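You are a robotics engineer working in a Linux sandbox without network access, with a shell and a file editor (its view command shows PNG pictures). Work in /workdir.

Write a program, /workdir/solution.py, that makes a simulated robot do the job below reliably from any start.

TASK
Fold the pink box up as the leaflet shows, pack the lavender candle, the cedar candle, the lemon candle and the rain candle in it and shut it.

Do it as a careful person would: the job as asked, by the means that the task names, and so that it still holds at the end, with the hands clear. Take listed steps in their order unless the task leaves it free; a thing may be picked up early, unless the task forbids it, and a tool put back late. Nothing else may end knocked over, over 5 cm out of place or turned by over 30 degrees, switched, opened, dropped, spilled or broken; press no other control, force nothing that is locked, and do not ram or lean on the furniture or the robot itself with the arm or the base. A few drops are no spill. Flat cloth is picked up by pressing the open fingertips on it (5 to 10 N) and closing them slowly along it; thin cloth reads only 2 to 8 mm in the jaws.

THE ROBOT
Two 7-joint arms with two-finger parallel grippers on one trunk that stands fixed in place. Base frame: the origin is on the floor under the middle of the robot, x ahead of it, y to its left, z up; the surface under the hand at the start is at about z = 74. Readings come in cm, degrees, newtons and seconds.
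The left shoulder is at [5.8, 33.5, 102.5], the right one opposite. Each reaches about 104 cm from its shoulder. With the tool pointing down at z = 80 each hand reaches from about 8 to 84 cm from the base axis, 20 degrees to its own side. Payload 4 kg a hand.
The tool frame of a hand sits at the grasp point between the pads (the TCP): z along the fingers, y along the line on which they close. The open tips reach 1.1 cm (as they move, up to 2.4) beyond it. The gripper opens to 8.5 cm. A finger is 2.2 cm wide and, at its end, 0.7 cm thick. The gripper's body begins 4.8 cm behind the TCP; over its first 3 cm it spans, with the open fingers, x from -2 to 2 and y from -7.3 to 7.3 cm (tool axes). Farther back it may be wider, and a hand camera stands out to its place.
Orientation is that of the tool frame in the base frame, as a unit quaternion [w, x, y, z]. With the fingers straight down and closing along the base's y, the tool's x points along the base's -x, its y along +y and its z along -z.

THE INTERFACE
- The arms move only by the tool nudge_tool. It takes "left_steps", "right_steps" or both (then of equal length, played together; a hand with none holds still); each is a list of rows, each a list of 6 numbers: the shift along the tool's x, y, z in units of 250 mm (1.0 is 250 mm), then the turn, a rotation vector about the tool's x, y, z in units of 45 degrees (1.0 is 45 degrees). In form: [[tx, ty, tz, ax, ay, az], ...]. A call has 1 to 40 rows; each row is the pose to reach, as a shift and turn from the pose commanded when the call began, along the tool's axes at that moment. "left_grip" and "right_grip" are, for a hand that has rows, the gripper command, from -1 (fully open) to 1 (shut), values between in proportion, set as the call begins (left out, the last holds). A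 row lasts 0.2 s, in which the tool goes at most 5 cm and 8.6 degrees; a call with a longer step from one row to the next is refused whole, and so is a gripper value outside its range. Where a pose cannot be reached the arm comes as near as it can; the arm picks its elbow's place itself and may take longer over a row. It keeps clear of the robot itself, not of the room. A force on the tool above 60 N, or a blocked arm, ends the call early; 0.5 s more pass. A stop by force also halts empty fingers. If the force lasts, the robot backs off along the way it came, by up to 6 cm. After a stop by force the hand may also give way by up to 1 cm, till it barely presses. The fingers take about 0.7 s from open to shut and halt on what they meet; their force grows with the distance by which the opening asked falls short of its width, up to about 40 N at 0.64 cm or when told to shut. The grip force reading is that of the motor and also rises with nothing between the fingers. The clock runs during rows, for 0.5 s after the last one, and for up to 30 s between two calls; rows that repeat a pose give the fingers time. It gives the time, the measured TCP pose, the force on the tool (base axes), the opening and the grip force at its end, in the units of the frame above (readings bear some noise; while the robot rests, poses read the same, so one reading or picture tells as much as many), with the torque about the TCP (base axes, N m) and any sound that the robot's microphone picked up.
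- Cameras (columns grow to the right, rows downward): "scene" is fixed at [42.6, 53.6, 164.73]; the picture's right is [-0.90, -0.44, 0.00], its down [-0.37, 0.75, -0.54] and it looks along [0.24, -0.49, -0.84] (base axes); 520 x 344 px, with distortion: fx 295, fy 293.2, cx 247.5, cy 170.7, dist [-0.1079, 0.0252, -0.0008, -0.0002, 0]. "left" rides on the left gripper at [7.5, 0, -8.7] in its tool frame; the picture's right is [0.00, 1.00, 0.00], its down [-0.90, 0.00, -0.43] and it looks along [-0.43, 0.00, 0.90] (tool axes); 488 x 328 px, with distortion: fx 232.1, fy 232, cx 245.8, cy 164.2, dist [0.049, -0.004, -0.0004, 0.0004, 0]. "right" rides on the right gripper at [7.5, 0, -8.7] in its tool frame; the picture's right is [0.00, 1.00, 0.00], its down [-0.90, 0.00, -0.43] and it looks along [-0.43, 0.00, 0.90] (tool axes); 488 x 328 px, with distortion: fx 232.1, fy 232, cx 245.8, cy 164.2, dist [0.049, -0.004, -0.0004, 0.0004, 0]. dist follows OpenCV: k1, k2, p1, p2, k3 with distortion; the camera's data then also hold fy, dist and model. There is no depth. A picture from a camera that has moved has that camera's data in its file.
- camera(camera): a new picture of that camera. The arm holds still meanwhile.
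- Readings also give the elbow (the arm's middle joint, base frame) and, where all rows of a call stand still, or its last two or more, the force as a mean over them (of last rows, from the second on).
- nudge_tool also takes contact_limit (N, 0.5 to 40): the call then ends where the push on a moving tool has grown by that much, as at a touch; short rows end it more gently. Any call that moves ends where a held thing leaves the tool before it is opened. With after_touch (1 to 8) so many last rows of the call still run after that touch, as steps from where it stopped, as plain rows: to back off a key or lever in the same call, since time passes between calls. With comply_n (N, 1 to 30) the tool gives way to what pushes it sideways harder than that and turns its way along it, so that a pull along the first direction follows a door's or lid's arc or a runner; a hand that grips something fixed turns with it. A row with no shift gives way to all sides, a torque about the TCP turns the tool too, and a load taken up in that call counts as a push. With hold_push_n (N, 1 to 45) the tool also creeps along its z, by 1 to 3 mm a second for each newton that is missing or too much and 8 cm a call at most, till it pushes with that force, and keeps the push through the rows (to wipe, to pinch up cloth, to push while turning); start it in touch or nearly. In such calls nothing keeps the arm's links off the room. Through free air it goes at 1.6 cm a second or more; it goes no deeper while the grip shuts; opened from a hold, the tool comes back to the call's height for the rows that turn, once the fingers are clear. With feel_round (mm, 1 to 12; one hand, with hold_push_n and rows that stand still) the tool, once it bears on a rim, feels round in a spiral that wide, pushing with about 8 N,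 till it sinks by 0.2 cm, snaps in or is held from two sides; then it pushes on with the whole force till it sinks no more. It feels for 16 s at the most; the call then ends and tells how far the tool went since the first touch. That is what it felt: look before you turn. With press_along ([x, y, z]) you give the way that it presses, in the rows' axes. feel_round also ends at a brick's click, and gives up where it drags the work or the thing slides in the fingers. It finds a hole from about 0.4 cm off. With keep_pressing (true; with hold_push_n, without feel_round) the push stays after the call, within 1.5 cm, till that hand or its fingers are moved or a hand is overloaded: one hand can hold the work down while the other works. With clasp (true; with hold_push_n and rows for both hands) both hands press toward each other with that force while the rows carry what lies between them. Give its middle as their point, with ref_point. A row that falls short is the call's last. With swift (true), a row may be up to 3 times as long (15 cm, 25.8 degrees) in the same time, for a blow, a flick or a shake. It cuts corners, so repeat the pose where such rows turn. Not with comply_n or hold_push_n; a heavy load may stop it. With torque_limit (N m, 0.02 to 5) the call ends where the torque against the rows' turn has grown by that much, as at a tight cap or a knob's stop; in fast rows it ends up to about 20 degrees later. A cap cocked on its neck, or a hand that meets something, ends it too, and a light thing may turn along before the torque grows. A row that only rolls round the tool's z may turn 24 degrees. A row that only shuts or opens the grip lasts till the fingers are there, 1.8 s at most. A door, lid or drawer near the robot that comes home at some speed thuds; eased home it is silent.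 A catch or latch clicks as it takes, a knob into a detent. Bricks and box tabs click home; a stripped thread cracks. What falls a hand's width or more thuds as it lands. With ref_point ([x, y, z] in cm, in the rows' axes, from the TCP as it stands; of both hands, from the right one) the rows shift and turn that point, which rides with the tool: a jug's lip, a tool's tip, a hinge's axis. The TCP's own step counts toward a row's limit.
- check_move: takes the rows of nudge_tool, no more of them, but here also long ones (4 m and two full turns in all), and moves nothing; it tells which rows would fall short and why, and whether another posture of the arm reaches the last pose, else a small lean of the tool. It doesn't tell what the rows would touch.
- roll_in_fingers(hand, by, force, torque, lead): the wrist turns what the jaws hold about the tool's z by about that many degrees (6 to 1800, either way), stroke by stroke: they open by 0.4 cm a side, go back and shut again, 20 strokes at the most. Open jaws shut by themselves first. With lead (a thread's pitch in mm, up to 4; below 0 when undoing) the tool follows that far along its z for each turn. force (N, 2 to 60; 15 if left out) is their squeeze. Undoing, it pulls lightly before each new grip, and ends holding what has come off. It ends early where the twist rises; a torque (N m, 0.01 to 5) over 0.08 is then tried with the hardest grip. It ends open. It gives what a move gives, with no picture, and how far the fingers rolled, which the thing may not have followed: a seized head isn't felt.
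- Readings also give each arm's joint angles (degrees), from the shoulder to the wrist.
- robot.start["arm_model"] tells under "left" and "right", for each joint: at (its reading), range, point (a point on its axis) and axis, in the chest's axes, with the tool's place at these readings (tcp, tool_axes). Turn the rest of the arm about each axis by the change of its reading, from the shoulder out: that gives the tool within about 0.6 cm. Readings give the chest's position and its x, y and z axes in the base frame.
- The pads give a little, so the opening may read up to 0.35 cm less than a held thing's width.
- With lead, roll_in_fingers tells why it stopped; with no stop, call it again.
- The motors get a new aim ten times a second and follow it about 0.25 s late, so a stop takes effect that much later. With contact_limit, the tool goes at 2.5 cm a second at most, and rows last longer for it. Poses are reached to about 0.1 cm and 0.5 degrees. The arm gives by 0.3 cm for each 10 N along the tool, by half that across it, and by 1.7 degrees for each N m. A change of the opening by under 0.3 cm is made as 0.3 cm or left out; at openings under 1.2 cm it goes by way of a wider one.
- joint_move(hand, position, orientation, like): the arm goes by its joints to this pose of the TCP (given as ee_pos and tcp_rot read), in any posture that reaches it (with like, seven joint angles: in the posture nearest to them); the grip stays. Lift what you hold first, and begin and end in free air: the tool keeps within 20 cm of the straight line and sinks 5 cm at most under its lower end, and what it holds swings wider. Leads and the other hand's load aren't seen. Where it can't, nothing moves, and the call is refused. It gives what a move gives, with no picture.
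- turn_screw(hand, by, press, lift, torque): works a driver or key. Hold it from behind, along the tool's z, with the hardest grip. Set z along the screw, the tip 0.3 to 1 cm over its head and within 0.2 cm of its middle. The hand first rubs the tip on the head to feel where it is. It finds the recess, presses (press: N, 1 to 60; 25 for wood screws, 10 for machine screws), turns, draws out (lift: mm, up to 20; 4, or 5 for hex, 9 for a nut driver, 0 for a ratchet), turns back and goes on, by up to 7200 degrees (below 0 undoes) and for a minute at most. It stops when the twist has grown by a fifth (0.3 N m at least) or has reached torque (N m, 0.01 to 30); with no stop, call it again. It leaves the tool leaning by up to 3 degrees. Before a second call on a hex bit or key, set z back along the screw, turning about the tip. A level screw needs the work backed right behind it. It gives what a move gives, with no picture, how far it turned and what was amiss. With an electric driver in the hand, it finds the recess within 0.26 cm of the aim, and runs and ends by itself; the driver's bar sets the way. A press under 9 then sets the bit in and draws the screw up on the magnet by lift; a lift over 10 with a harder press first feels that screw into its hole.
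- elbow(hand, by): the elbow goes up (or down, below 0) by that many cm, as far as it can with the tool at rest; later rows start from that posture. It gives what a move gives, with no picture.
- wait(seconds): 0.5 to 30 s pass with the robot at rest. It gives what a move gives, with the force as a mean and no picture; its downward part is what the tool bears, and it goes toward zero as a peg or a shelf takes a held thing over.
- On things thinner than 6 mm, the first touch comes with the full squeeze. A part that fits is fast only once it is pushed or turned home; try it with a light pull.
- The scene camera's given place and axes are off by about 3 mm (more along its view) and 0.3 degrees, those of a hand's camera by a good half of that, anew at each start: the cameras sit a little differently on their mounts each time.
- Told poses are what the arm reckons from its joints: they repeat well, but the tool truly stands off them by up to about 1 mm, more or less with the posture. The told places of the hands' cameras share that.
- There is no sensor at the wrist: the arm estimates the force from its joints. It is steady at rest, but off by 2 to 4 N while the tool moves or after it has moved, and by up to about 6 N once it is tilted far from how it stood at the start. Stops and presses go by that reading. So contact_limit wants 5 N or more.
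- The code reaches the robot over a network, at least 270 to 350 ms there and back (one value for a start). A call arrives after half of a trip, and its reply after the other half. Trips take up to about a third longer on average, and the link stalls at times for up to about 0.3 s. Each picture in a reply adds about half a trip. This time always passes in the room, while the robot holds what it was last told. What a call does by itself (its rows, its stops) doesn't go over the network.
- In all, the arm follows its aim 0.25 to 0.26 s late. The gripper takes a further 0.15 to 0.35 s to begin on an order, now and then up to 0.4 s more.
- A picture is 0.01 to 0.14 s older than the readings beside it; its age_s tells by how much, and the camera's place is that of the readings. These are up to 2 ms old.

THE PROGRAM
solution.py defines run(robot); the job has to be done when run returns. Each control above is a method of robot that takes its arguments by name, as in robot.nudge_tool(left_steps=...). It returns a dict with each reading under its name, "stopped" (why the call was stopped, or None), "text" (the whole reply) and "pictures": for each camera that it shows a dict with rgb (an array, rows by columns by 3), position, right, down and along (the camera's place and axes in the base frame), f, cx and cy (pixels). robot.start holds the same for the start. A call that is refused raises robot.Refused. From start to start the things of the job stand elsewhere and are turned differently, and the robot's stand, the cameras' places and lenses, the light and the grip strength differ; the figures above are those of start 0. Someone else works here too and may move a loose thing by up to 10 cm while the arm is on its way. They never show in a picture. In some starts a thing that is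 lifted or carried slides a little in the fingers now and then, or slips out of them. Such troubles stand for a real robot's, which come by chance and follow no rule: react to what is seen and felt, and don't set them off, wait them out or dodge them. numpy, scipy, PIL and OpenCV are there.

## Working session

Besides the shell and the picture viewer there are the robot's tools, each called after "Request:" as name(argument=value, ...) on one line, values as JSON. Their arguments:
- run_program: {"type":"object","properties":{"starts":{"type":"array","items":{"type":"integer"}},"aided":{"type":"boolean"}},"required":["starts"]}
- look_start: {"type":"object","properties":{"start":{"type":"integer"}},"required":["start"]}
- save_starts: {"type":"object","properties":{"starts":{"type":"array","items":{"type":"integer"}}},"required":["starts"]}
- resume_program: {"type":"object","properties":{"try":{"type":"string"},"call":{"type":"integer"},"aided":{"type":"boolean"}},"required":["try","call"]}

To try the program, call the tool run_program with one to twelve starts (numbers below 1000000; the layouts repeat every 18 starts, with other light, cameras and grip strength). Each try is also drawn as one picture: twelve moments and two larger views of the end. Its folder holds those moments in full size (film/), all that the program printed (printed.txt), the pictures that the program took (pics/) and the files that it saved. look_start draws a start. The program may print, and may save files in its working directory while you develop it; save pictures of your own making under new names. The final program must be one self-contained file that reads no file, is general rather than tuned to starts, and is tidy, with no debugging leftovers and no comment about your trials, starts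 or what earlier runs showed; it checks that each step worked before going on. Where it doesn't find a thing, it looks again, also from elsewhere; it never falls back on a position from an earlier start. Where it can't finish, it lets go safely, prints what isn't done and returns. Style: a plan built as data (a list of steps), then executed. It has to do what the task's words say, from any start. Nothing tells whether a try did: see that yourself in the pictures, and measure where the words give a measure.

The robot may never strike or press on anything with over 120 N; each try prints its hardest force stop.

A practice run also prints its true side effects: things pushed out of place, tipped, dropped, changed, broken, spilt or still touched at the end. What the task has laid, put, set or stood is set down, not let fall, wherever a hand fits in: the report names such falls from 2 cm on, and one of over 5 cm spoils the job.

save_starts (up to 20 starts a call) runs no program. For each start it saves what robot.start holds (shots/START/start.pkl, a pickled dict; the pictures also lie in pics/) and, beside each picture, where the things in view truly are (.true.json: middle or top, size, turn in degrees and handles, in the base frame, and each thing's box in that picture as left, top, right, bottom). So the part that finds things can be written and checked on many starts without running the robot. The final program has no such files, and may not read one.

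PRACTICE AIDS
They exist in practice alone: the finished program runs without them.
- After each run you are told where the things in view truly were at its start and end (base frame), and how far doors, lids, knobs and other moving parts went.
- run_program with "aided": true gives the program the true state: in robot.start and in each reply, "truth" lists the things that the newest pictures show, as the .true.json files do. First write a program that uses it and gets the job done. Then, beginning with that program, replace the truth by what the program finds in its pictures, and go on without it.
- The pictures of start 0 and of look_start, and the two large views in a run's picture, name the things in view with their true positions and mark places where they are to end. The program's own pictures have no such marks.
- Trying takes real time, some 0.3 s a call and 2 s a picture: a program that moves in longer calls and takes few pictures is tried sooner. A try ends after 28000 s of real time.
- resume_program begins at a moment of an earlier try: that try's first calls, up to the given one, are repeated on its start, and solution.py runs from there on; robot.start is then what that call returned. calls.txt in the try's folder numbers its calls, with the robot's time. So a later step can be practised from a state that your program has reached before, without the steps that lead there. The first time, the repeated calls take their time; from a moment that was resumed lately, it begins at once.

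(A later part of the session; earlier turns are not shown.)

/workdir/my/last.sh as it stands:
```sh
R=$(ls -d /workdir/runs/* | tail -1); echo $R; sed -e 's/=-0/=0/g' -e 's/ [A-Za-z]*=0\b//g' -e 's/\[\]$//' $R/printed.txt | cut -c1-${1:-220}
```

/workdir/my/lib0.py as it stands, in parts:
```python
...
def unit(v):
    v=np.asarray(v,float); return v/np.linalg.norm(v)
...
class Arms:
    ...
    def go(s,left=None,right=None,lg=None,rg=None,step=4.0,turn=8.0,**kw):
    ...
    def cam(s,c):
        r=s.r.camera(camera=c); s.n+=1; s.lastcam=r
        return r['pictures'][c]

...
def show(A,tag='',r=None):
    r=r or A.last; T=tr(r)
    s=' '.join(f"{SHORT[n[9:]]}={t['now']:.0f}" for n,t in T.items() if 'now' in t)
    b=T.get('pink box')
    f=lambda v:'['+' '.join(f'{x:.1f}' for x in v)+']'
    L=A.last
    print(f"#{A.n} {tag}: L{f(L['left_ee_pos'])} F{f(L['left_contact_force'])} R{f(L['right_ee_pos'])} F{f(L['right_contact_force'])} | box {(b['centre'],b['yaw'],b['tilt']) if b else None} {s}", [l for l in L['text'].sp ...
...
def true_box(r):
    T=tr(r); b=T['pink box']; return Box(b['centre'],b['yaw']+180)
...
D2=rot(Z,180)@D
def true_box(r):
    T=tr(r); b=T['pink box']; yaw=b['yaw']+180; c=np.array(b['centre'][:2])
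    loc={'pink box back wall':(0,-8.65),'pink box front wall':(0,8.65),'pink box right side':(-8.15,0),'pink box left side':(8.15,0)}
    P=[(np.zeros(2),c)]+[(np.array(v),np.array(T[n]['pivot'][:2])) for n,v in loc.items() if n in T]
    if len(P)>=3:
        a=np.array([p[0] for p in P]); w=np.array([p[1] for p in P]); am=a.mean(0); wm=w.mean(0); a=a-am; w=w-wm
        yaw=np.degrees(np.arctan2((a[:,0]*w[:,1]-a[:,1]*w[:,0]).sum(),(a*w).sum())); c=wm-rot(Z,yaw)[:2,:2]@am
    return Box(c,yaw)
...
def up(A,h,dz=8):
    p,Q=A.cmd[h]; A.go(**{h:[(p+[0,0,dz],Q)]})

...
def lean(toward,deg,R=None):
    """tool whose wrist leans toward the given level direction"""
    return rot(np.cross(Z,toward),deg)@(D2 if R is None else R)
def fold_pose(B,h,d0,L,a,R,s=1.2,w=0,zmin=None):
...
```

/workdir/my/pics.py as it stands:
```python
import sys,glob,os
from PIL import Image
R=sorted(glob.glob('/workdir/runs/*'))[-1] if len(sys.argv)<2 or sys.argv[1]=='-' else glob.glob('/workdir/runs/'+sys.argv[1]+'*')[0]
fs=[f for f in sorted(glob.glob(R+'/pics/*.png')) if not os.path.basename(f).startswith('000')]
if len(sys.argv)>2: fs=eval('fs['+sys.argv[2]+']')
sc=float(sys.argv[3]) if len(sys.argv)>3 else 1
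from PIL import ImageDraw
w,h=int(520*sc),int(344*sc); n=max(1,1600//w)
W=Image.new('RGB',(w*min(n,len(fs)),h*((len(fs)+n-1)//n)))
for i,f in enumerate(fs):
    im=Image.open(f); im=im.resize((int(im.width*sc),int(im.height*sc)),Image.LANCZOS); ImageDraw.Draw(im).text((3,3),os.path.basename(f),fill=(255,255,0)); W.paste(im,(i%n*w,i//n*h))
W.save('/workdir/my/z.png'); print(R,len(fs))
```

```bash
cd /workdir; sh my/last.sh; cat runs/010_start0/calls.txt | tail -22; ls start0 start0/pics; ls pics | head
```

```text
/workdir/runs/010_start0
box [66.90952205  6.44156804 74.        ] 0.5226588657322769
#5 hold: L[68.0 0.9 75.4] F[-0.8 0.3 5.2] R[40.0 -25.0 100.0] F[-0.9 0.9 -0.3] | box ([67.0, 6.4, 74.1], -179.0, 0) 
#6 slid: L[54.7 0.9 75.4] F[3.7 1.6 6.0] R[40.0 -25.0 100.0] F[-1.0 0.8 -0.4] | box ([55.4, 6.3, 74.1], -178.0, 0) 
box [55.26  6.34 74.  ] 2.38383493774508
#10 hold: L[56.5 0.9 75.4] F[-1.3 1.7 5.5] R[40.0 -25.0 100.0] F[-0.7 0.9 -0.2] | box ([55.3, 6.3, 74.1], -178.0, 0) 
#11 slid: L[54.6 0.8 75.4] F[3.0 0.5 3.3] R[40.0 -25.0 100.0] F[-0.8 0.9 -0.2] | box ([53.9, 6.2, 74.1], -178.0, 0) 
box [53.8   6.24 74.  ] 1.883923236654477
#15 hold: L[55.0 0.7 75.4] F[-0.4 0.6 5.9] R[40.0 -25.0 100.0] F[-0.5 1.3 -0.4] | box ([53.8, 6.2, 74.1], -178.0, 0) 
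#16 slid: L[54.6 0.8 75.4] F[2.0 1.5 4.2] R[40.0 -25.0 100.0] F[-0.5 1.3 -0.4] | box ([53.5, 6.3, 74.1], -179.0, 0) 
box [53.46  6.28 74.  ] 1.18736509052443
== end of s_slide call 19
#22 hold: L[64.2 9.6 76.6] F[-4.6 4.7 14.5] R[40.0 -25.0 100.0] F[-0.3 1.4 -0.9] | box ([53.5, 6.3, 74.2], -179.0, 0) 
#23 below: L[64.2 9.6 76.6] F[-4.6 4.7 14.6] R[38.3 0.6 73.9] F[-2.1 1.3 -0.5] | box ([53.5, 6.3, 74.2], -179.0, 0) 
#24 tip: L[64.4 9.6 77.0] F[-2.4 3.2 18.7] R[50.8 1.0 92.8] F[-3.7 1.5 -1.4] | box ([58.0, 6.5, 82.0], 177.0, 61) fS=57 nS=5 fFE=3 BW=13 
#27 down: L[64.3 9.5 76.5] F[-0.8 2.2 12.8] R[38.2 0.7 73.9] F[-1.1 0.8 -1.2] | box ([54.0, 6.0, 76.3], -178.0, 16) fS=15 fFE=1 nS=1 FW=1 BW=3 
#28 free: L[64.0 9.7 83.7] F[0.2 1.2 -2.7] R[38.2 0.7 73.9] F[-1.0 0.8 -1.0] | box ([53.4, 6.0, 74.2], -177.0, 0) nS=1 fS=21 fFE=1 FW=1 
== end of s_tip call 28
#31 hold: L[55.6 11.9 76.5] F[-4.3 4.7 14.2] R[38.2 0.7 73.9] F[-1.7 1.3 -0.6] | box ([53.4, 6.0, 74.1], -177.0, 0) FW=1 nS=1 fFE=1 fS=21 
#32 120: L[56.0 11.9 76.4] F[0.8 4.2 12.5] R[46.4 2.4 80.1] F[-4.8 0.3 0.2] | box ([54.1, 5.9, 74.1], -175.0, 0) nS=120 FW=1 fFE=1 fS=21 
#33 13: L[56.0 11.9 76.4] F[0.9 4.2 12.5] R[47.1 2.5 79.8] F[-3.9 0.1 1.3] | box ([54.1, 5.9, 74.1], -175.0, 0) nS=128 fFE=1 fS=21 
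#34 14: L[56.0 11.9 76.4] F[0.9 4.2 12.6] R[47.4 2.5 79.7] F[-4.1 1.9 1.6] | box ([54.1, 5.9, 74.1], -175.0, 0) nS=132 fFE=1 fS=21 
#35 15: L[56.0 11.9 76.4] F[0.8 4.3 12.6] R[47.7 2.5 79.5] F[-6.3 1.7 2.5] | box ([54.1, 5.9, 74.1], -175.0, 0) nS=135 nBE=-2 fFE=1 fS=21 nFE=-2 
#36 held: L[56.0 11.9 76.4] F[0.7 4.3 12.6] R[47.7 2.5 79.5] F[-5.4 1.9 2.5] | box ([54.1, 5.9, 74.1], -175.0, 0) nS=136 nBE=-3 fFE=1 fS=21 nFE=-3 
#37 released: L[56.0 11.9 76.4] F[0.6 4.3 12.8] R[39.0 -1.0 87.8] F[-2.2 1.0 -1.4] | box ([54.1, 5.9, 74.1], -175.0, 0) fFE=1 fS=21 nFE=-1 nS=81 nBE=-1 
== end of s_near call 38
#42 hold: L[68.8 12.2 84.2] F[-1.3 2.0 -0.8] R[52.2 0.3 76.5] F[-4.1 -3.6 16.3] | box ([53.9, 6.0, 74.1], -175.0, 0) nS=81 nBE=-1 fS=21 fFE=1 nFE=-1 
#43 beside: L[68.9 11.2 76.7] F[-0.9 2.2 0.3] R[52.2 0.3 76.5] F[-3.8 -3.5 16.3] | box ([53.9, 6.0, 74.1], -175.0, 0) fS=21 nS=80 nBE=-1 fFE=1 nFE=-1 
#44 10: L[67.8 11.1 76.6] F[0.7 2.7 -0.6] R[52.2 0.3 76.5] F[-3.7 -3.5 16.4] | box ([53.9, 6.0, 74.1], -175.0, 0) fS=21 fFE=1 nS=80 nBE=-1 nFE=-1 
#45 20: L[67.6 11.1 76.7] F[2.3 2.3 -0.2] R[52.2 0.3 76.5] F[-3.6 -3.5 16.5] | box ([53.9, 6.0, 74.1], -175.0, 0) fS=22 fFE=1 nS=80 nBE=-1 nFE=-1 
#46 30: L[67.3 11.1 77.2] F[3.4 3.4 -1.6] R[52.2 0.3 76.5] F[-3.7 -3.4 16.4] | box ([53.9, 6.0, 74.1], -175.0, 0) fS=30 fFE=1 nS=80 nBE=-1 nFE=-1 
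#47 40: L[66.8 11.1 78.0] F[3.9 2.0 -2.0] R[52.2 0.3 76.5] F[-3.6 -3.3 16.4] | box ([53.9, 6.0, 74.1], -175.0, 0) fS=40 fFE=1 nS=80 nBE=-1 nFE=-1 
#48 50: L[66.2 11.1 78.6] F[4.1 1.7 -2.5] R[52.2 0.3 76.5] F[-3.6 -3.2 16.4] | box ([53.9, 6.1, 74.1], -175.0, 0) fS=50 fFE=1 nS=80 nBE=-1 nFE=-1 
#49 120: L[61.1 10.7 79.7] F[5.0 4.1 -0.3] R[52.2 0.4 76.5] F[-4.1 -2.7 16.4] | box ([53.7, 6.1, 74.1], -174.0, 0) fS=118 fFE=1 nS=80 nBE=-1 nFE=-1 
#50 12: L[59.2 10.5 79.7] F[8.6 3.9 0.9] R[52.1 0.4 76.5] F[-5.1 -2.3 16.7] | box ([53.5, 6.2, 74.1], -173.0, 0) fS=137 fFE=-4 nS=80 nBE=-1 fBE=-4 nFE=-1 
#51 13: L[59.0 10.5 79.6] F[8.8 3.4 1.7] R[52.1 0.4 76.5] F[-5.1 -2.2 16.6] | box ([53.5, 6.2, 74.1], -172.0, 0) fS=139 fFE=-8 nS=80 nBE=-1 fBE=-8 nFE=-1 
#52 14: L[58.8 10.6 79.5] F[8.8 3.7 3.4] R[52.1 0.4 76.5] F[-5.4 -2.4 17.1] | box ([53.5, 6.2, 74.1], -172.0, 0) fS=141 fFE=-12 nS=80 nBE=-1 fBE=-12 nFE=-1 
#53 released: L[65.7 10.9 85.2] F[-0.7 1.0 -2.6] R[52.1 0.4 76.5] F[-5.2 -1.9 16.6] | box ([53.5, 6.2, 74.1], -172.0, 0) nS=80 nBE=-1 fS=78 nFE=-1 
== end of s_far call 55
34 82.8 s nudge_tool
35 83.8 s nudge_tool
36 94.6 s wait
37 99.2 s nudge_tool
38 100.8 s nudge_tool
39 103.2 s nudge_tool
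40 105.0 s nudge_tool
41 107.4 s nudge_tool
42 109.0 s nudge_tool
43 110.4 s nudge_tool
44 111.8 s nudge_tool
45 112.8 s nudge_tool
46 114.0 s nudge_tool
47 115.2 s nudge_tool
48 116.5 s nudge_tool
49 119.5 s nudge_tool
50 121.5 s nudge_tool
51 122.5 s nudge_tool
52 123.5 s nudge_tool
53 127.1 s nudge_tool
54 127.4 s camera
55 127.9 s camera
start0:
pics

start0/pics:
000_left.json
000_left.png
000_right.json
000_right.png
000_scene.json
000_scene.png
```

View /workdir/runs/010_start0/film.png

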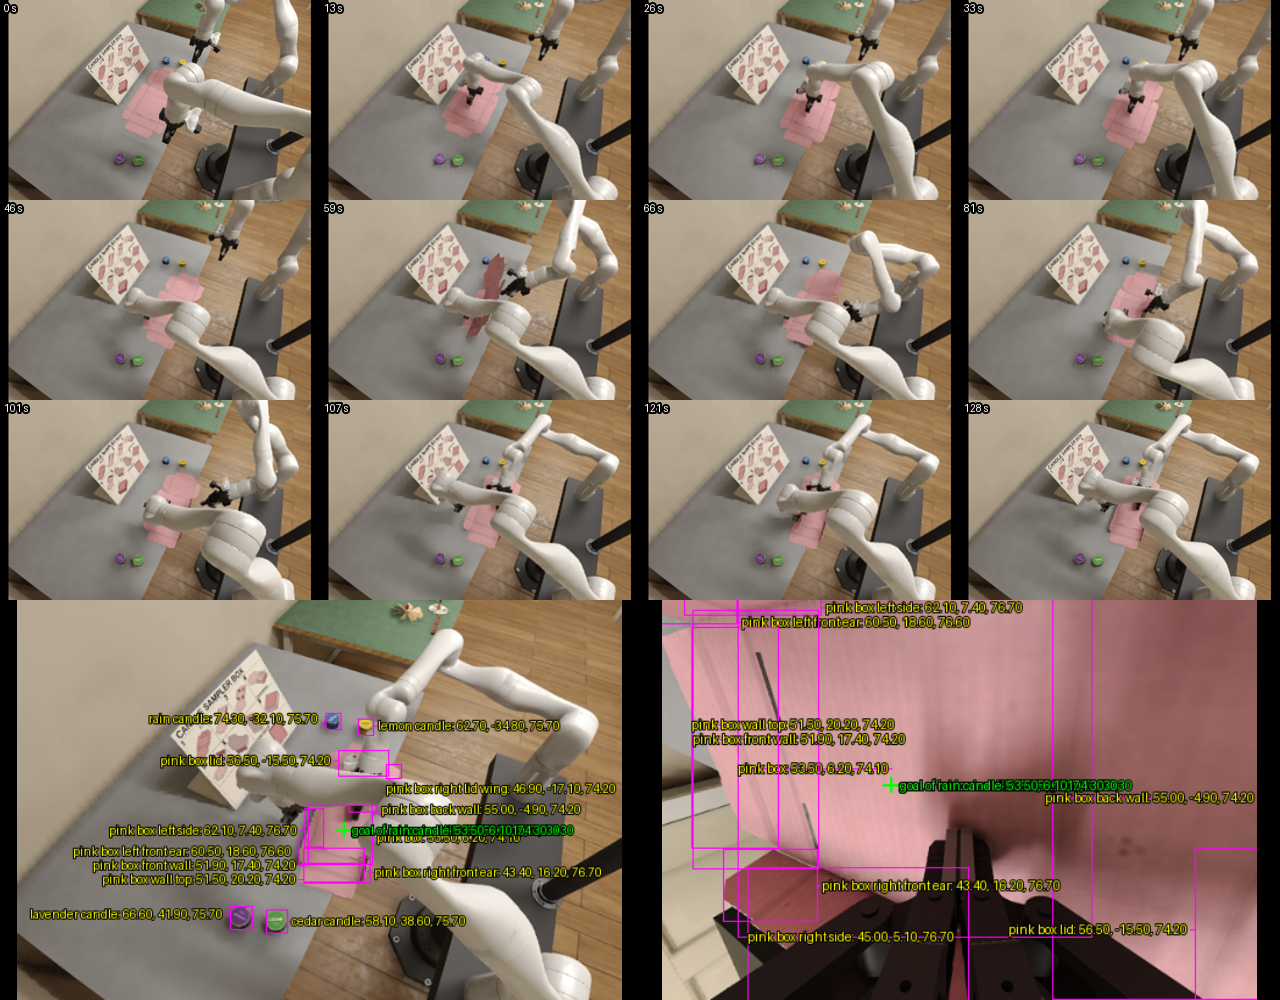

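```bash
cd /workdir; cat > my/e6.py <<'EOF'
def ear_pose(B,sx,sy,psi,phi,R,r=4.0,z=3.0,gap=0):
    f,s=np.radians(phi),np.radians(psi)
    u=np.array([sx*np.cos(f),0,np.sin(f)]); n=np.array([-sx*np.sin(f),0,np.cos(f)])
    e=sy*Y*np.cos(s)+n*np.sin(s); m=-sy*Y*np.sin(s)+n*np.cos(s); m[2]=0; m=unit(m)
    c=np.array([sx*8.15,sy*8.35,0.13])+4.3*u+r*e
    k=R.T@m; off=0.13+0.3+abs(k[0])*0.8+abs(k[1])*0.85+gap
    c=c-m*off
    tip=c+R[:,2]*(z-c[2])/R[2,2]
    return B.tip(tip,R)
def ear(A,B,h,sx,sy,R,top=160):
    p0=ear_pose(B,sx,sy,0,80,R,gap=1.2)
    A.go(**{h:[(p0[0]+[0,0,6],p0[1]),p0]}); show(A,'beside')
    path=[ear_pose(B,sx,sy,a,np.interp(a,[0,40,90,150],[82,88,82,72]),R) for a in range(0,top+1,10)]
    A.go(**{h:path[:5]},step=0.8); show(A,'40')
    A.go(**{h:path[5:10]},step=0.8); show(A,'90')
    A.go(**{h:path[10:14]},step=0.8); show(A,'130')
    for i in range(14,len(path)):
        A.go(**{h:[path[i]]},step=0.8); show(A,f'{i*10}')
    back=path[:7:-1]
    A.go(**{h:back+[(back[-1][0]+[0,0,6],back[-1][1])]},step=1.5); show(A,'released')
def s_fe(A):
    B=true_box(A.last)
    R=lean(Y,8)
    ear(A,B,'left',1,1,R)
    B=true_box(A.last)
    ear(A,B,'left',-1,1,R)
    A.go(left=[B.tip((0,14,16),lean(Y,15))]); A.cam('left'); A.cam('scene')
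def run(robot):
    A=Arms(robot)
    for f in STAGES:
        f(A); print('== end of',f.__name__,'call',A.n)
STAGES=[s_fe]
EOF
cat my/lib0.py my/e6.py > solution.py
```

```text
(no output)
```

Request:
resume_program(try="010_start0", call=55, aided=true)

```text
start 0: the program ran to its end; ended at 160 s after 19 calls; force stops 0; side effects: sampler is still touched; picture: runs/011_start0/film.png
truly, at the start (base frame, cm): pink box middle [66.9, 6.4, 74.1], turned -179.0 degrees; lavender candle middle [66.6, 41.9, 75.7], turned 0.0 degrees; pink box inside top [66.9, 6.3, 74.3], turned -179.0 degrees; cedar candle middle [58.1, 38.6, 75.7], turned -152.0 degrees; lemon candle middle [62.7, -34.8, 75.7], turned -153.0 degrees; rain candle middle [74.3, -32.1, 75.7], turned 71.0 degrees; pink box right lid wing middle [57.5, -15.9, 74.1], turned to 0.0 degrees (shut 90.0, open 0.0); pink box right front ear middle [56.1, 17.6, 74.1], turned to -0.0 degrees (shut 90.0, open 0.0); pink box right back ear middle [56.3, -4.8, 74.1], turned to 0.0 degrees (shut 90.0, open 0.0); pink box lid middle [67.2, -15.5, 74.1], turned to 0.0 degrees (shut 90.0, open 0.0); pink box lid flap middle [67.3, -25.7, 74.1], turned to 0.0 degrees (shut 90.0, open 0.0); pink box inner wall middle [66.7, 23.4, 74.1], turned to -0.0 degrees (shut 90.0, open 0.0); pink box back wall middle [67.0, -4.8, 74.1], turned to -0.0 degrees (shut 90.0, open 0.0); pink box wall top middle [66.8, 20.6, 74.1], turned to -0.0 degrees (shut 90.0, open 0.0); pink box front wall middle [66.8, 17.7, 74.1], turned to -0.0 degrees (shut 90.0, open 0.0); pink box right side middle [56.2, 6.3, 74.1], turned to -0.0 degrees (shut 90.0, open 0.0)
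truly, at the end (base frame, cm): pink box middle [53.6, 6.2, 74.1], turned -172.0 degrees; lavender candle middle [66.6, 41.9, 75.7], turned 0.0 degrees; pink box inside top [53.6, 6.1, 74.3], turned -172.0 degrees; cedar candle middle [58.1, 38.6, 75.7], turned -152.0 degrees; lemon candle middle [62.7, -34.8, 75.7], turned -153.0 degrees; rain candle middle [74.3, -32.1, 75.7], turned 71.0 degrees; pink box back wall middle [55.1, -4.9, 74.2], turned to 0.0 degrees (shut 90.0, open 0.0); pink box right side middle [44.6, 5.0, 76.6], turned to 70.4 degrees (shut 90.0, open 0.0); pink box right back ear middle [46.2, -6.1, 76.5], turned to -1.2 degrees (shut 90.0, open 0.0); pink box left side middle [62.6, 7.5, 76.5], turned to 67.9 degrees (shut 90.0, open 0.0); pink box left back ear middle [64.2, -3.5, 76.5], turned to -0.5 degrees (shut 90.0, open 0.0); pink box right front ear middle [46.2, 13.7, 77.5], turned to 87.6 degrees (shut 90.0, open 0.0); pink box left front ear middle [58.7, 15.6, 77.6], turned to 86.2 degrees (shut 90.0, open 0.0); pink box lid middle [56.6, -15.5, 74.2], turned to -0.1 degrees (shut 90.0, open 0.0); pink box front wall middle [52.0, 17.4, 74.2], turned to 0.0 degrees (shut 90.0, open 0.0); pink box wall top middle [51.6, 20.2, 74.2], turned to 0.1 degrees (shut 90.0, open 0.0)
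truly, parts that move: pink box right lid wing turns from 90 (shut) to 0 (open) degrees: 0 at the start, 0 to 0 on the way, -0 at the end; pink box right front ear turns from 90 (shut) to 0 (open) degrees: -0 at the start, -2.8 to 165.3 on the way, 87.6 at the end; pink box right back ear turns from 90 (shut) to 0 (open) degrees: 0 at the start, -2.7 to 0 on the way, -1.2 at the end; pink box lid turns from 90 (shut) to 0 (open) degrees: 0 at the start, -0.1 to 0 on the way, -0.1 at the end; pink box lid flap turns from 90 (shut) to 0 (open) degrees: 0 at the start, 0 to 0 on the way, 0 at the end; pink box inner wall turns from 90 (shut) to 0 (open) degrees: -0 at the start, -0 to -0 on the way, 0 at the end; pink box back wall turns from 90 (shut) to 0 (open) degrees: -0 at the start, -0.1 to 13.2 on the way, 0 at the end; pink box wall top turns from 90 (shut) to 0 (open) degrees: -0 at the start, -0 to 0.1 on the way, 0.1 at the end
.3 4.2 0.1] R[52.1 0.4 76.5] F[-4.8 -1.7 16.4] | box ([53.5, 6.2, 74.1], -172.0, 0) fFE=92 BW=0 FW=0 WT=0 nS=80 nBE=-1 IW=0 fS=90 fBE=-0 nFE=-1 []
#4 130: L[57.7 13.9 79.4] F[-1.2 3.0 0.2] R[52.1 0.4 76.5] F[-4.7 -1.5 16.3] | box ([53.5, 6.2, 74.1], -172.0, 0) fFE=134 BW=0 fS=78 nS=80 FW=0 nBE=-1 WT=0 fBE=-0 IW=0 nFE=-1 []
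#5 140: L[58.2 13.3 79.4] F[-1.1 3.6 0.4] R[52.1 0.4 76.5] F[-4.6 -1.5 16.3] | box ([53.5, 6.2, 74.1], -172.0, 0) fFE=143 BW=0 fS=74 nS=80 nBE=-1 FW=0 WT=0 fBE=-0 IW=0 nFE=-1 []
#6 150: L[58.9 12.8 79.4] F[-1.6 1.8 0.8] R[52.1 0.4 76.5] F[-4.5 -1.7 16.4] | box ([53.5, 6.2, 74.1], -172.0, 0) fFE=154 BW=0 fS=70 nS=80 nBE=-1 FW=0 WT=0 fBE=-0 IW=0 nFE=-1 []
#7 160: L[59.5 12.3 79.4] F[-1.1 2.5 -0.3] R[52.1 0.4 76.5] F[-4.5 -1.6 16.4] | box ([53.5, 6.2, 74.1], -172.0, 0) fFE=162 fS=68 BW=0 nS=80 nBE=-1 FW=0 WT=0 fBE=-0 IW=0 LID=-0 []
#8 released: L[56.9 17.3 85.4] F[-1.2 0.9 -2.0] R[52.1 0.4 76.5] F[-4.2 -1.5 16.2] | box ([53.5, 6.2, 74.1], -172.0, 0) BW=0 fFE=86 nS=80 nBE=-1 FW=0 fS=68 fBE=-0 WT=0 IW=0 nFE=-1 []
#9 beside: L[40.5 17.0 79.4] F[-1.1 0.8 0.2] R[52.1 0.4 76.5] F[-4.2 -1.5 16.1] | box ([53.5, 6.2, 74.1], -172.0, 0) nFE=-1 BW=0 nS=80 nBE=-1 FW=0 fS=68 WT=0 fBE=-0 IW=0 fFE=86 []
#10 40: L[44.9 17.8 79.5] F[-1.8 1.5 -1.5] R[52.2 0.4 76.5] F[-3.8 -1.3 15.8] | box ([53.5, 6.2, 74.1], -172.0, 0) nFE=34 BW=0 nS=91 nBE=-1 FW=0 WT=0 IW=0 fS=68 fBE=-0 fFE=86 []
#11 90: L[47.5 15.2 79.4] F[-2.2 3.9 0.1] R[52.2 0.4 76.5] F[-3.9 -1.4 16.1] | box ([53.6, 6.2, 74.1], -172.0, 0) nFE=94 BW=0 FW=0 nS=91 nBE=-1 WT=0 IW=0 fFE=86 fS=68 fBE=-0 []
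#12 130: L[47.3 12.5 79.4] F[0.0 4.6 -0.2] R[52.2 0.4 76.5] F[-3.8 -1.3 15.9] | box ([53.6, 6.2, 74.1], -172.0, 0) nFE=136 BW=0 nS=78 FW=0 nBE=-1 WT=0 fFE=86 IW=0 fS=68 fBE=-0 []
#13 140: L[46.9 11.9 79.5] F[1.3 3.5 -0.5] R[52.2 0.4 76.5] F[-3.7 -1.4 16.0] | box ([53.6, 6.2, 74.1], -172.0, 0) nFE=146 BW=0 nS=75 nBE=-1 FW=0 WT=0 fFE=86 fS=68 fBE=-0 IW=0 []
#14 150: L[46.6 11.2 79.4] F[0.5 2.8 -0.1] R[52.2 0.4 76.5] F[-3.6 -1.3 16.0] | box ([53.6, 6.2, 74.1], -172.0, 0) nFE=156 BW=0 nS=73 nBE=-1 FW=0 WT=0 fS=68 fBE=-0 fFE=86 IW=0 []
#15 160: L[46.0 10.5 79.4] F[2.0 2.0 0.0] R[52.2 0.4 76.5] F[-3.6 -1.3 16.0] | box ([53.6, 6.2, 74.1], -172.0, 0) nFE=165 nS=70 BW=0 nBE=-1 FW=0 WT=0 fS=68 fBE=-0 fFE=86 IW=0 []
#16 released: L[47.2 16.0 85.5] F[-0.2 1.7 -0.7] R[52.2 0.4 76.5] F[-3.7 -1.4 16.3] | box ([53.6, 6.2, 74.1], -172.0, 0) BW=0 nFE=88 nS=70 nBE=-1 FW=0 fS=68 fBE=-0 WT=0 IW=0 fFE=86 []
== end of s_fe call 19
```

```bash
cd /workdir; sh my/last.sh; python3 my/pics.py - -2: 1.5
```

```text
/workdir/runs/011_start0
#1 beside: L[63.0 20.1 79.5] F[0.6 1.9 0.4] R[52.1 0.4 76.5] F[-5.1 -1.9 16.5] | box ([53.5, 6.2, 74.1], -172.0, 0) nS=80 nBE=-1 fS=78 
#2 40: L[58.6 19.6 79.4] F[3.1 1.9 0.2] R[52.1 0.4 76.5] F[-4.9 -1.9 16.5] | box ([53.5, 6.2, 74.1], -172.0, 0) fFE=36 nS=80 nBE=-1 fS=90 nFE=-1 
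#3 90: L[56.9 16.5 79.4] F[-0.3 4.2 0.1] R[52.1 0.4 76.5] F[-4.8 -1.7 16.4] | box ([53.5, 6.2, 74.1], -172.0, 0) fFE=92 nS=80 nBE=-1 fS=90 nFE=-1 
#4 130: L[57.7 13.9 79.4] F[-1.2 3.0 0.2] R[52.1 0.4 76.5] F[-4.7 -1.5 16.3] | box ([53.5, 6.2, 74.1], -172.0, 0) fFE=134 fS=78 nS=80 nBE=-1 nFE=-1 
#5 140: L[58.2 13.3 79.4] F[-1.1 3.6 0.4] R[52.1 0.4 76.5] F[-4.6 -1.5 16.3] | box ([53.5, 6.2, 74.1], -172.0, 0) fFE=143 fS=74 nS=80 nBE=-1 nFE=-1 
#6 150: L[58.9 12.8 79.4] F[-1.6 1.8 0.8] R[52.1 0.4 76.5] F[-4.5 -1.7 16.4] | box ([53.5, 6.2, 74.1], -172.0, 0) fFE=154 fS=70 nS=80 nBE=-1 nFE=-1 
#7 160: L[59.5 12.3 79.4] F[-1.1 2.5 -0.3] R[52.1 0.4 76.5] F[-4.5 -1.6 16.4] | box ([53.5, 6.2, 74.1], -172.0, 0) fFE=162 fS=68 nS=80 nBE=-1 
#8 released: L[56.9 17.3 85.4] F[-1.2 0.9 -2.0] R[52.1 0.4 76.5] F[-4.2 -1.5 16.2] | box ([53.5, 6.2, 74.1], -172.0, 0) fFE=86 nS=80 nBE=-1 fS=68 nFE=-1 
#9 beside: L[40.5 17.0 79.4] F[-1.1 0.8 0.2] R[52.1 0.4 76.5] F[-4.2 -1.5 16.1] | box ([53.5, 6.2, 74.1], -172.0, 0) nFE=-1 nS=80 nBE=-1 fS=68 fFE=86 
#10 40: L[44.9 17.8 79.5] F[-1.8 1.5 -1.5] R[52.2 0.4 76.5] F[-3.8 -1.3 15.8] | box ([53.5, 6.2, 74.1], -172.0, 0) nFE=34 nS=91 nBE=-1 fS=68 fFE=86 
#11 90: L[47.5 15.2 79.4] F[-2.2 3.9 0.1] R[52.2 0.4 76.5] F[-3.9 -1.4 16.1] | box ([53.6, 6.2, 74.1], -172.0, 0) nFE=94 nS=91 nBE=-1 fFE=86 fS=68 
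#12 130: L[47.3 12.5 79.4] F[0.0 4.6 -0.2] R[52.2 0.4 76.5] F[-3.8 -1.3 15.9] | box ([53.6, 6.2, 74.1], -172.0, 0) nFE=136 nS=78 nBE=-1 fFE=86 fS=68 
#13 140: L[46.9 11.9 79.5] F[1.3 3.5 -0.5] R[52.2 0.4 76.5] F[-3.7 -1.4 16.0] | box ([53.6, 6.2, 74.1], -172.0, 0) nFE=146 nS=75 nBE=-1 fFE=86 fS=68 
#14 150: L[46.6 11.2 79.4] F[0.5 2.8 -0.1] R[52.2 0.4 76.5] F[-3.6 -1.3 16.0] | box ([53.6, 6.2, 74.1], -172.0, 0) nFE=156 nS=73 nBE=-1 fS=68 fFE=86 
#15 160: L[46.0 10.5 79.4] F[2.0 2.0 0.0] R[52.2 0.4 76.5] F[-3.6 -1.3 16.0] | box ([53.6, 6.2, 74.1], -172.0, 0) nFE=165 nS=70 nBE=-1 fS=68 fFE=86 
#16 released: L[47.2 16.0 85.5] F[-0.2 1.7 -0.7] R[52.2 0.4 76.5] F[-3.7 -1.4 16.3] | box ([53.6, 6.2, 74.1], -172.0, 0) nFE=88 nS=70 nBE=-1 fS=68 fFE=86 
== end of s_fe call 19
/workdir/runs/011_start0 2
```

View /workdir/my/z.png

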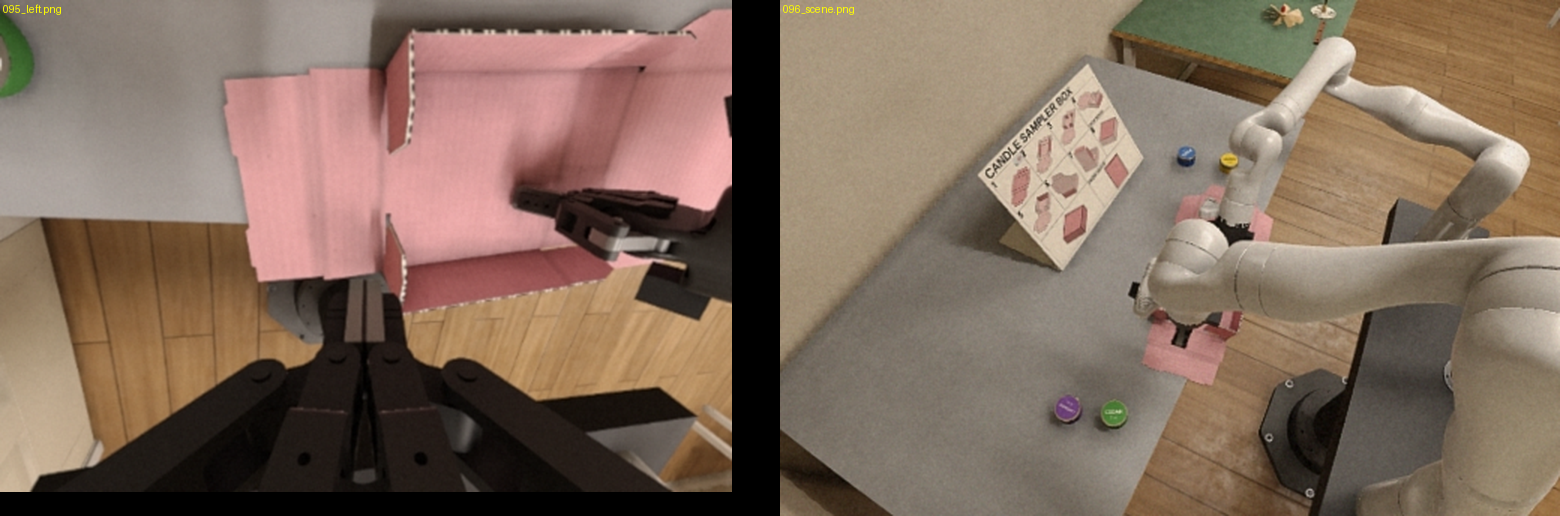

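```bash
cd /workdir; tail -3 runs/011_start0/calls.txt; head -3 runs/011_start0/calls.txt; cat > my/e7.py <<'EOF'
def s_fw(A):
    B=true_box(A.last)
    R=lean(Y,45,lean(-X,5))
    x=-6.9
    A.go(left=[B.tip((x,22,8),R),B.tip((x,22,-1.3),R),B.tip((x,19.8,-1.3),R)]); show(A,'below')
    path=[fold_pose(B,(x,8.65,0.13),Y,10.8,a,R,s) for a,s in zip(range(0,81,10),[1.8,1.8,1.8,2,2.5,3.5,4.5,5.5,6.3])]
    A.go(left=path[:4],step=1); show(A,'30')
    A.go(left=path[4:7],step=1); show(A,'60')
    A.go(left=path[7:],step=1); show(A,'80')
    A.go(left=[B.tip((x,14,3),R),B.tip((x,21,4),R)],step=2); show(A,'released')
def s_roll(A):
    B=true_box(A.last); w=4.5
    P=lambda y,z,t,w=w: B.tip((0,y,z),lean(Y,t),w,(0,-w/2))
    A.go(left=[P(22,4,50),P(21,1.3,50)],lg=w); show(A,'behind')
    A.go(left=[P(16,1.5,50),P(12.5,3.2,50)],step=1); show(A,'a')
    A.go(left=[P(9.1,3.9,50)],step=0.7); show(A,'b')
    for t in (35,20,10,0):
        A.go(left=[P(9.05,3.8,t)],step=0.7,turn=4); show(A,f'lean {t}')
    A.go(left=[P(9.05,2.6,0)],step=0.5); show(A,'down')
    up(A,'right',6); show(A,'holder off')
    for w,z in ((3.5,2.4),(2.5,1.9),(1.5,1.7),(0.95,1.7)):
        A.go(left=[P(9.0,z,0,w)]*5,lg=w); show(A,f'w {w} {A.last["left_width"]} {A.last["left_gripper_force"]}')
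        print(A.last['text'].split('chest axes')[1][60:400])
    A.go(lg=2.5); show(A,'open')
    A.go(left=[P(10,10,0,2.5),B.tip((-4,0,18),D2)]); show(A,'up'); A.cam('left')
def run(robot):
    A=Arms(robot)
    for f in STAGES:
        f(A); print('== end of',f.__name__,'call',A.n)
STAGES=[s_fw,s_roll]
EOF
cat my/lib0.py my/e7.py > solution.py
```

```text
72 158.8 s nudge_tool
73 159.1 s camera
74 159.6 s camera
1 5.5 s nudge_tool
2 7.3 s nudge_tool
3 10.3 s nudge_tool
```

Request:
resume_program(try="011_start0", call=74, aided=true)

```text
start 0: the program ran to its end; ended at 205 s after 22 calls; force stops 0; side effects: none; picture: runs/012_start0/film.png
truly, at the start (base frame, cm): pink box middle [66.9, 6.4, 74.1], turned -179.0 degrees; lavender candle middle [66.6, 41.9, 75.7], turned 0.0 degrees; pink box inside top [66.9, 6.3, 74.3], turned -179.0 degrees; cedar candle middle [58.1, 38.6, 75.7], turned -152.0 degrees; lemon candle middle [62.7, -34.8, 75.7], turned -153.0 degrees; rain candle middle [74.3, -32.1, 75.7], turned 71.0 degrees; pink box right lid wing middle [57.5, -15.9, 74.1], turned to 0.0 degrees (shut 90.0, open 0.0); pink box right front ear middle [56.1, 17.6, 74.1], turned to -0.0 degrees (shut 90.0, open 0.0); pink box right back ear middle [56.3, -4.8, 74.1], turned to 0.0 degrees (shut 90.0, open 0.0); pink box lid middle [67.2, -15.5, 74.1], turned to 0.0 degrees (shut 90.0, open 0.0); pink box lid flap middle [67.3, -25.7, 74.1], turned to 0.0 degrees (shut 90.0, open 0.0); pink box inner wall middle [66.7, 23.4, 74.1], turned to -0.0 degrees (shut 90.0, open 0.0); pink box back wall middle [67.0, -4.8, 74.1], turned to -0.0 degrees (shut 90.0, open 0.0); pink box wall top middle [66.8, 20.6, 74.1], turned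 to -0.0 degrees (shut 90.0, open 0.0); pink box front wall middle [66.8, 17.7, 74.1], turned to -0.0 degrees (shut 90.0, open 0.0); pink box right side middle [56.2, 6.3, 74.1], turned to -0.0 degrees (shut 90.0, open 0.0)
truly, at the end (base frame, cm): pink box middle [53.6, 6.0, 74.2], turned -171.0 degrees; lavender candle middle [66.6, 41.9, 75.7], turned 0.0 degrees; pink box inside top [53.6, 5.8, 74.3], turned -171.0 degrees; cedar candle middle [58.1, 38.6, 75.7], turned -152.0 degrees; lemon candle middle [62.7, -34.8, 75.7], turned -153.0 degrees; rain candle middle [74.3, -32.1, 75.7], turned 71.0 degrees; pink box back wall middle [55.3, -5.1, 74.1], turned to -0.0 degrees (shut 90.0, open 0.0); pink box right side middle [44.5, 4.6, 76.5], turned to 64.9 degrees (shut 90.0, open 0.0); pink box right back ear middle [46.1, -6.5, 76.4], turned to -1.2 degrees (shut 90.0, open 0.0); pink box left side middle [62.8, 7.4, 76.4], turned to 63.2 degrees (shut 90.0, open 0.0); pink box left back ear middle [64.5, -3.7, 76.4], turned to -0.5 degrees (shut 90.0, open 0.0); pink box right front ear middle [45.8, 13.3, 77.7], turned to 87.7 degrees (shut 90.0, open 0.0); pink box inner wall middle [52.0, 16.5, 81.9], turned to 1.3 degrees (shut 90.0, open 0.0); pink box front wall middle [52.1, 15.7, 76.4], turned to 62.6 degrees (shut 90.0, open 0.0); pink box wall top middle [52.0, 16.8, 79.0], turned to 33.5 degrees (shut 90.0, open 0.0); pink box left front ear middle [59.0, 15.3, 77.7], turned to 87.1 degrees (shut 90.0, open 0.0)
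truly, parts that move: pink box right lid wing turns from 90 (shut) to 0 (open) degrees: 0 at the start, 0 to 0 on the way, -0 at the end; pink box right front ear turns from 90 (shut) to 0 (open) degrees: -0 at the start, -1.2 to 165.3 on the way, 87.7 at the end; pink box right back ear turns from 90 (shut) to 0 (open) degrees: 0 at the start, -1.2 to 0 on the way, -1.2 at the end; pink box lid turns from 90 (shut) to 0 (open) degrees: 0 at the start, -0.1 to 0 on the way, 0 at the end; pink box lid flap turns from 90 (shut) to 0 (open) degrees: 0 at the start, 0 to 0 on the way, 0 at the end; pink box inner wall turns from 90 (shut) to 0 (open) degrees: -0 at the start, -0 to 11.7 on the way, 1.3 at the end; pink box back wall turns from 90 (shut) to 0 (open) degrees: -0 at the start, -0 to 0.1 on the way, -0 at the end; pink box wall top turns from 90 (shut) to 0 (open) degrees: -0 at the start, -0 to 60.9 on the way, 33.5 at the end
.8 7.5 2.7] R[52.3 0.4 76.5] F[-2.9 -2.4 16.4] | box ([53.6, 6.2, 74.1], -172.0, 0) WT=12 IW=8 FW=105 BW=0 fFE=140 nS=69 nFE=147 fS=66 fBE=-0 LID=-0 []
#10 lean 20: L[52.6 13.7 81.0] F[-1.1 5.0 5.3] R[52.3 0.4 76.5] F[-3.0 -2.6 16.7] | box ([53.6, 6.2, 74.1], -172.0, 0) WT=19 IW=10 FW=107 BW=0 fFE=145 nFE=149 nS=66 fS=65 fBE=-0 LID=-0 []
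#11 lean 10: L[52.7 13.2 80.7] F[0.5 4.4 5.2] R[52.3 0.4 76.5] F[-2.7 -2.1 16.2] | box ([53.6, 6.2, 74.1], -172.0, 0) WT=21 IW=11 FW=108 BW=0 fFE=145 nFE=148 nS=64 fS=63 fBE=-0 LID=-0 []
#12 lean 0: L[52.8 12.7 80.5] F[-0.3 2.4 7.6] R[52.3 0.4 76.5] F[-2.7 -1.9 16.2] | box ([53.6, 6.2, 74.1], -172.0, 0) WT=33 IW=12 FW=109 BW=0 fFE=146 nFE=148 nS=63 fS=62 fBE=-0 LID=-0 []
#13 down: L[52.8 12.4 79.3] F[0.7 -3.2 9.5] R[52.3 0.4 76.5] F[-2.6 -2.0 16.3] | box ([53.6, 6.2, 74.1], -172.0, 0) WT=50 IW=12 FW=106 BW=0 fFE=142 nFE=142 nS=62 fS=61 fBE=-0 LID=-0 []
#14 holder off: L[52.8 12.6 79.3] F[2.1 -1.6 7.2] R[52.2 0.4 81.7] F[-0.5 0.4 -0.2] | box ([53.6, 6.5, 74.1], -172.0, 0) WT=51 IW=10 FW=106 fFE=143 nFE=144 BW=-0 nS=64 fS=63 fBE=-0 LID=0 []
#15 w 3.5 3.76 4.6: L[52.7 13.3 79.3] F[-1.6 2.1 11.2] R[52.1 0.4 81.7] F[-0.6 0.3 -0.2] | box ([53.6, 6.8, 74.1], -172.0, 0) WT=58 IW=9 FW=107 fFE=150 nFE=151 BW=0 nS=65 fS=64 fBE=-0 LID=-0 []

#16 w 2.5 3.28 22.5: L[52.7 13.6 79.1] F[-0.2 -0.1 13.5] R[52.1 0.4 81.7] F[-0.5 0.4 -0.1] | box ([53.6, 6.7, 74.1], -172.0, 0) WT=61 FW=108 IW=8 fFE=152 nFE=152 BW=-0 nS=64 fS=64 fBE=-0 LID=0 []
, 1.0]]
off left 1.15 1.1 [25.1, 43.1, 5.1, 94.5, -5.8, 41.8, -25.0] , 1.0]]
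#17 w 1.5 3.28 23.1: L[52.7 13.8 79.1] F[0.8 -4.3 13.7] R[52.1 0.3 81.7] F[-0.5 0.4 -0.1] | box ([53.6, 6.9, 74.1], -172.0, 0) WT=61 FW=108 IW=8 fFE=152 nFE=152 BW=0 nS=63 fS=63 fBE=-0 LID=0 []
, 1.0]]
held-thing stop; going on
off left 1.19 0.8 [25.1, 43.0, 5.2, 94.6, -5.7, 41.8, -24.9] , 1.0]]
#19 w 0.95 3.28 22.7: L[52.7 14.0 79.1] F[0.7 -6.5 16.9] R[52.1 0.3 81.7] F[-0.4 0.3 -0.2] | box ([53.6, 7.0, 74.1], -172.0, 0) WT=61 FW=108 IW=8 fFE=152 nFE=152 BW=0 nS=64 fS=63 fBE=-0 LID=0 []
, 1.0]]
off left 1.3 1.2 [24.7, 42.8, 4.9, 94.8, -5.9, 41.7, -24.6] 
#20 open: L[52.7 14.0 79.2] F[0.8 0.0 1.6] R[52.2 0.4 81.6] F[-0.3 0.3 0.0] | box ([53.5, 7.0, 74.1], -172.0, 0) WT=59 FW=108 IW=8 fFE=150 nFE=150 BW=0 nS=64 fS=63 fBE=-0 LID=0 []
#21 up: L[49.7 5.7 94.3] F[0.0 1.7 -0.6] R[52.2 0.4 81.6] F[-0.3 0.2 -0.1] | box ([53.6, 6.0, 74.2], -171.0, 0) BW=-0 nS=65 fS=63 fBE=-0 nFE=88 IW=1 FW=63 WT=34 fFE=87 LID=0 []
== end of s_roll call 22
```

```bash
cd /workdir; sh my/last.sh 300; python3 my/pics.py - -1: 1.5
```

```text
/workdir/runs/012_start0
#1 below: L[43.5 26.5 74.4] F[-0.1 5.2 -1.7] R[52.2 0.4 76.5] F[-3.7 -2.5 16.7] | box ([53.6, 6.2, 74.1], -172.0, 0) nS=70 fS=68 nFE=88 fFE=86 
#2 30: L[43.9 23.7 79.0] F[-2.2 6.7 -3.3] R[52.2 0.4 76.5] F[-3.4 -2.4 16.6] | box ([53.6, 6.2, 74.1], -172.0, 0) IW=8 nS=70 WT=9 nFE=88 FW=25 fS=68 fFE=86 
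#3 60: L[44.6 19.1 80.5] F[-1.7 7.3 -1.5] R[52.2 0.4 76.5] F[-3.4 -2.5 16.7] | box ([53.6, 6.2, 74.1], -172.0, 0) nFE=88 IW=3 WT=5 nS=70 FW=60 fS=68 fFE=86 
#4 80: L[45.0 16.8 79.7] F[-2.0 6.1 1.5] R[52.2 0.4 76.5] F[-2.8 -1.8 15.5] | box ([53.6, 6.2, 74.1], -172.0, 0) nFE=88 IW=1 FW=81 nS=70 fS=68 fFE=86 
#5 released: L[43.4 27.7 79.6] F[-1.1 2.9 -0.9] R[52.2 0.4 76.5] F[-3.1 -2.7 16.7] | box ([53.6, 6.2, 74.1], -172.0, 0) nS=70 IW=1 WT=1 fS=68 nFE=88 FW=38 fFE=86 
== end of s_fw call 5
#6 behind: L[50.6 27.3 78.4] F[-2.2 4.1 -1.4] R[52.2 0.4 76.5] F[-3.4 -2.4 16.6] | box ([53.6, 6.2, 74.1], -172.0, 0) IW=1 WT=1 nS=70 FW=38 fS=68 nFE=88 fFE=86 
#7 a: L[51.8 18.9 80.4] F[-0.8 6.8 -4.0] R[52.2 0.4 76.5] F[-3.0 -2.1 16.5] | box ([53.6, 6.2, 74.1], -172.0, 0) WT=2 IW=1 FW=84 nFE=88 fFE=87 nS=70 fS=68 
#8 b: L[52.3 15.6 81.1] F[-2.0 7.2 -0.8] R[52.3 0.4 76.5] F[-3.0 -2.4 16.6] | box ([53.6, 6.2, 74.1], -172.0, 0) WT=8 IW=5 FW=98 fFE=116 nFE=120 nS=70 fS=67 
#9 lean 35: L[52.5 14.6 81.2] F[-0.8 7.5 2.7] R[52.3 0.4 76.5] F[-2.9 -2.4 16.4] | box ([53.6, 6.2, 74.1], -172.0, 0) WT=12 IW=8 FW=105 fFE=140 nS=69 nFE=147 fS=66 
#10 lean 20: L[52.6 13.7 81.0] F[-1.1 5.0 5.3] R[52.3 0.4 76.5] F[-3.0 -2.6 16.7] | box ([53.6, 6.2, 74.1], -172.0, 0) WT=19 IW=10 FW=107 fFE=145 nFE=149 nS=66 fS=65 
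#11 lean 10: L[52.7 13.2 80.7] F[0.5 4.4 5.2] R[52.3 0.4 76.5] F[-2.7 -2.1 16.2] | box ([53.6, 6.2, 74.1], -172.0, 0) WT=21 IW=11 FW=108 fFE=145 nFE=148 nS=64 fS=63 
#12 lean 0: L[52.8 12.7 80.5] F[-0.3 2.4 7.6] R[52.3 0.4 76.5] F[-2.7 -1.9 16.2] | box ([53.6, 6.2, 74.1], -172.0, 0) WT=33 IW=12 FW=109 fFE=146 nFE=148 nS=63 fS=62 
#13 down: L[52.8 12.4 79.3] F[0.7 -3.2 9.5] R[52.3 0.4 76.5] F[-2.6 -2.0 16.3] | box ([53.6, 6.2, 74.1], -172.0, 0) WT=50 IW=12 FW=106 fFE=142 nFE=142 nS=62 fS=61 
#14 holder off: L[52.8 12.6 79.3] F[2.1 -1.6 7.2] R[52.2 0.4 81.7] F[-0.5 0.4 -0.2] | box ([53.6, 6.5, 74.1], -172.0, 0) WT=51 IW=10 FW=106 fFE=143 nFE=144 nS=64 fS=63 
#15 w 3.5 3.76 4.6: L[52.7 13.3 79.3] F[-1.6 2.1 11.2] R[52.1 0.4 81.7] F[-0.6 0.3 -0.2] | box ([53.6, 6.8, 74.1], -172.0, 0) WT=58 IW=9 FW=107 fFE=150 nFE=151 nS=65 fS=64 

#16 w 2.5 3.28 22.5: L[52.7 13.6 79.1] F[-0.2 -0.1 13.5] R[52.1 0.4 81.7] F[-0.5 0.4 -0.1] | box ([53.6, 6.7, 74.1], -172.0, 0) WT=61 FW=108 IW=8 fFE=152 nFE=152 nS=64 fS=64 
, 1.0]]
off left 1.15 1.1 [25.1, 43.1, 5.1, 94.5, -5.8, 41.8, -25.0] , 1.0]]
#17 w 1.5 3.28 23.1: L[52.7 13.8 79.1] F[0.8 -4.3 13.7] R[52.1 0.3 81.7] F[-0.5 0.4 -0.1] | box ([53.6, 6.9, 74.1], -172.0, 0) WT=61 FW=108 IW=8 fFE=152 nFE=152 nS=63 fS=63 
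, 1.0]]
held-thing stop; going on
off left 1.19 0.8 [25.1, 43.0, 5.2, 94.6, -5.7, 41.8, -24.9] , 1.0]]
#19 w 0.95 3.28 22.7: L[52.7 14.0 79.1] F[0.7 -6.5 16.9] R[52.1 0.3 81.7] F[-0.4 0.3 -0.2] | box ([53.6, 7.0, 74.1], -172.0, 0) WT=61 FW=108 IW=8 fFE=152 nFE=152 nS=64 fS=63 
, 1.0]]
off left 1.3 1.2 [24.7, 42.8, 4.9, 94.8, -5.9, 41.7, -24.6] 
#20 open: L[52.7 14.0 79.2] F[0.8 0.0 1.6] R[52.2 0.4 81.6] F[-0.3 0.3 0.0] | box ([53.5, 7.0, 74.1], -172.0, 0) WT=59 FW=108 IW=8 fFE=150 nFE=150 nS=64 fS=63 
#21 up: L[49.7 5.7 94.3] F[0.0 1.7 -0.6] R[52.2 0.4 81.6] F[-0.3 0.2 -0.1] | box ([53.6, 6.0, 74.2], -171.0, 0) nS=65 fS=63 nFE=88 IW=1 FW=63 WT=34 fFE=87 
== end of s_roll call 22
/workdir/runs/012_start0 1
```

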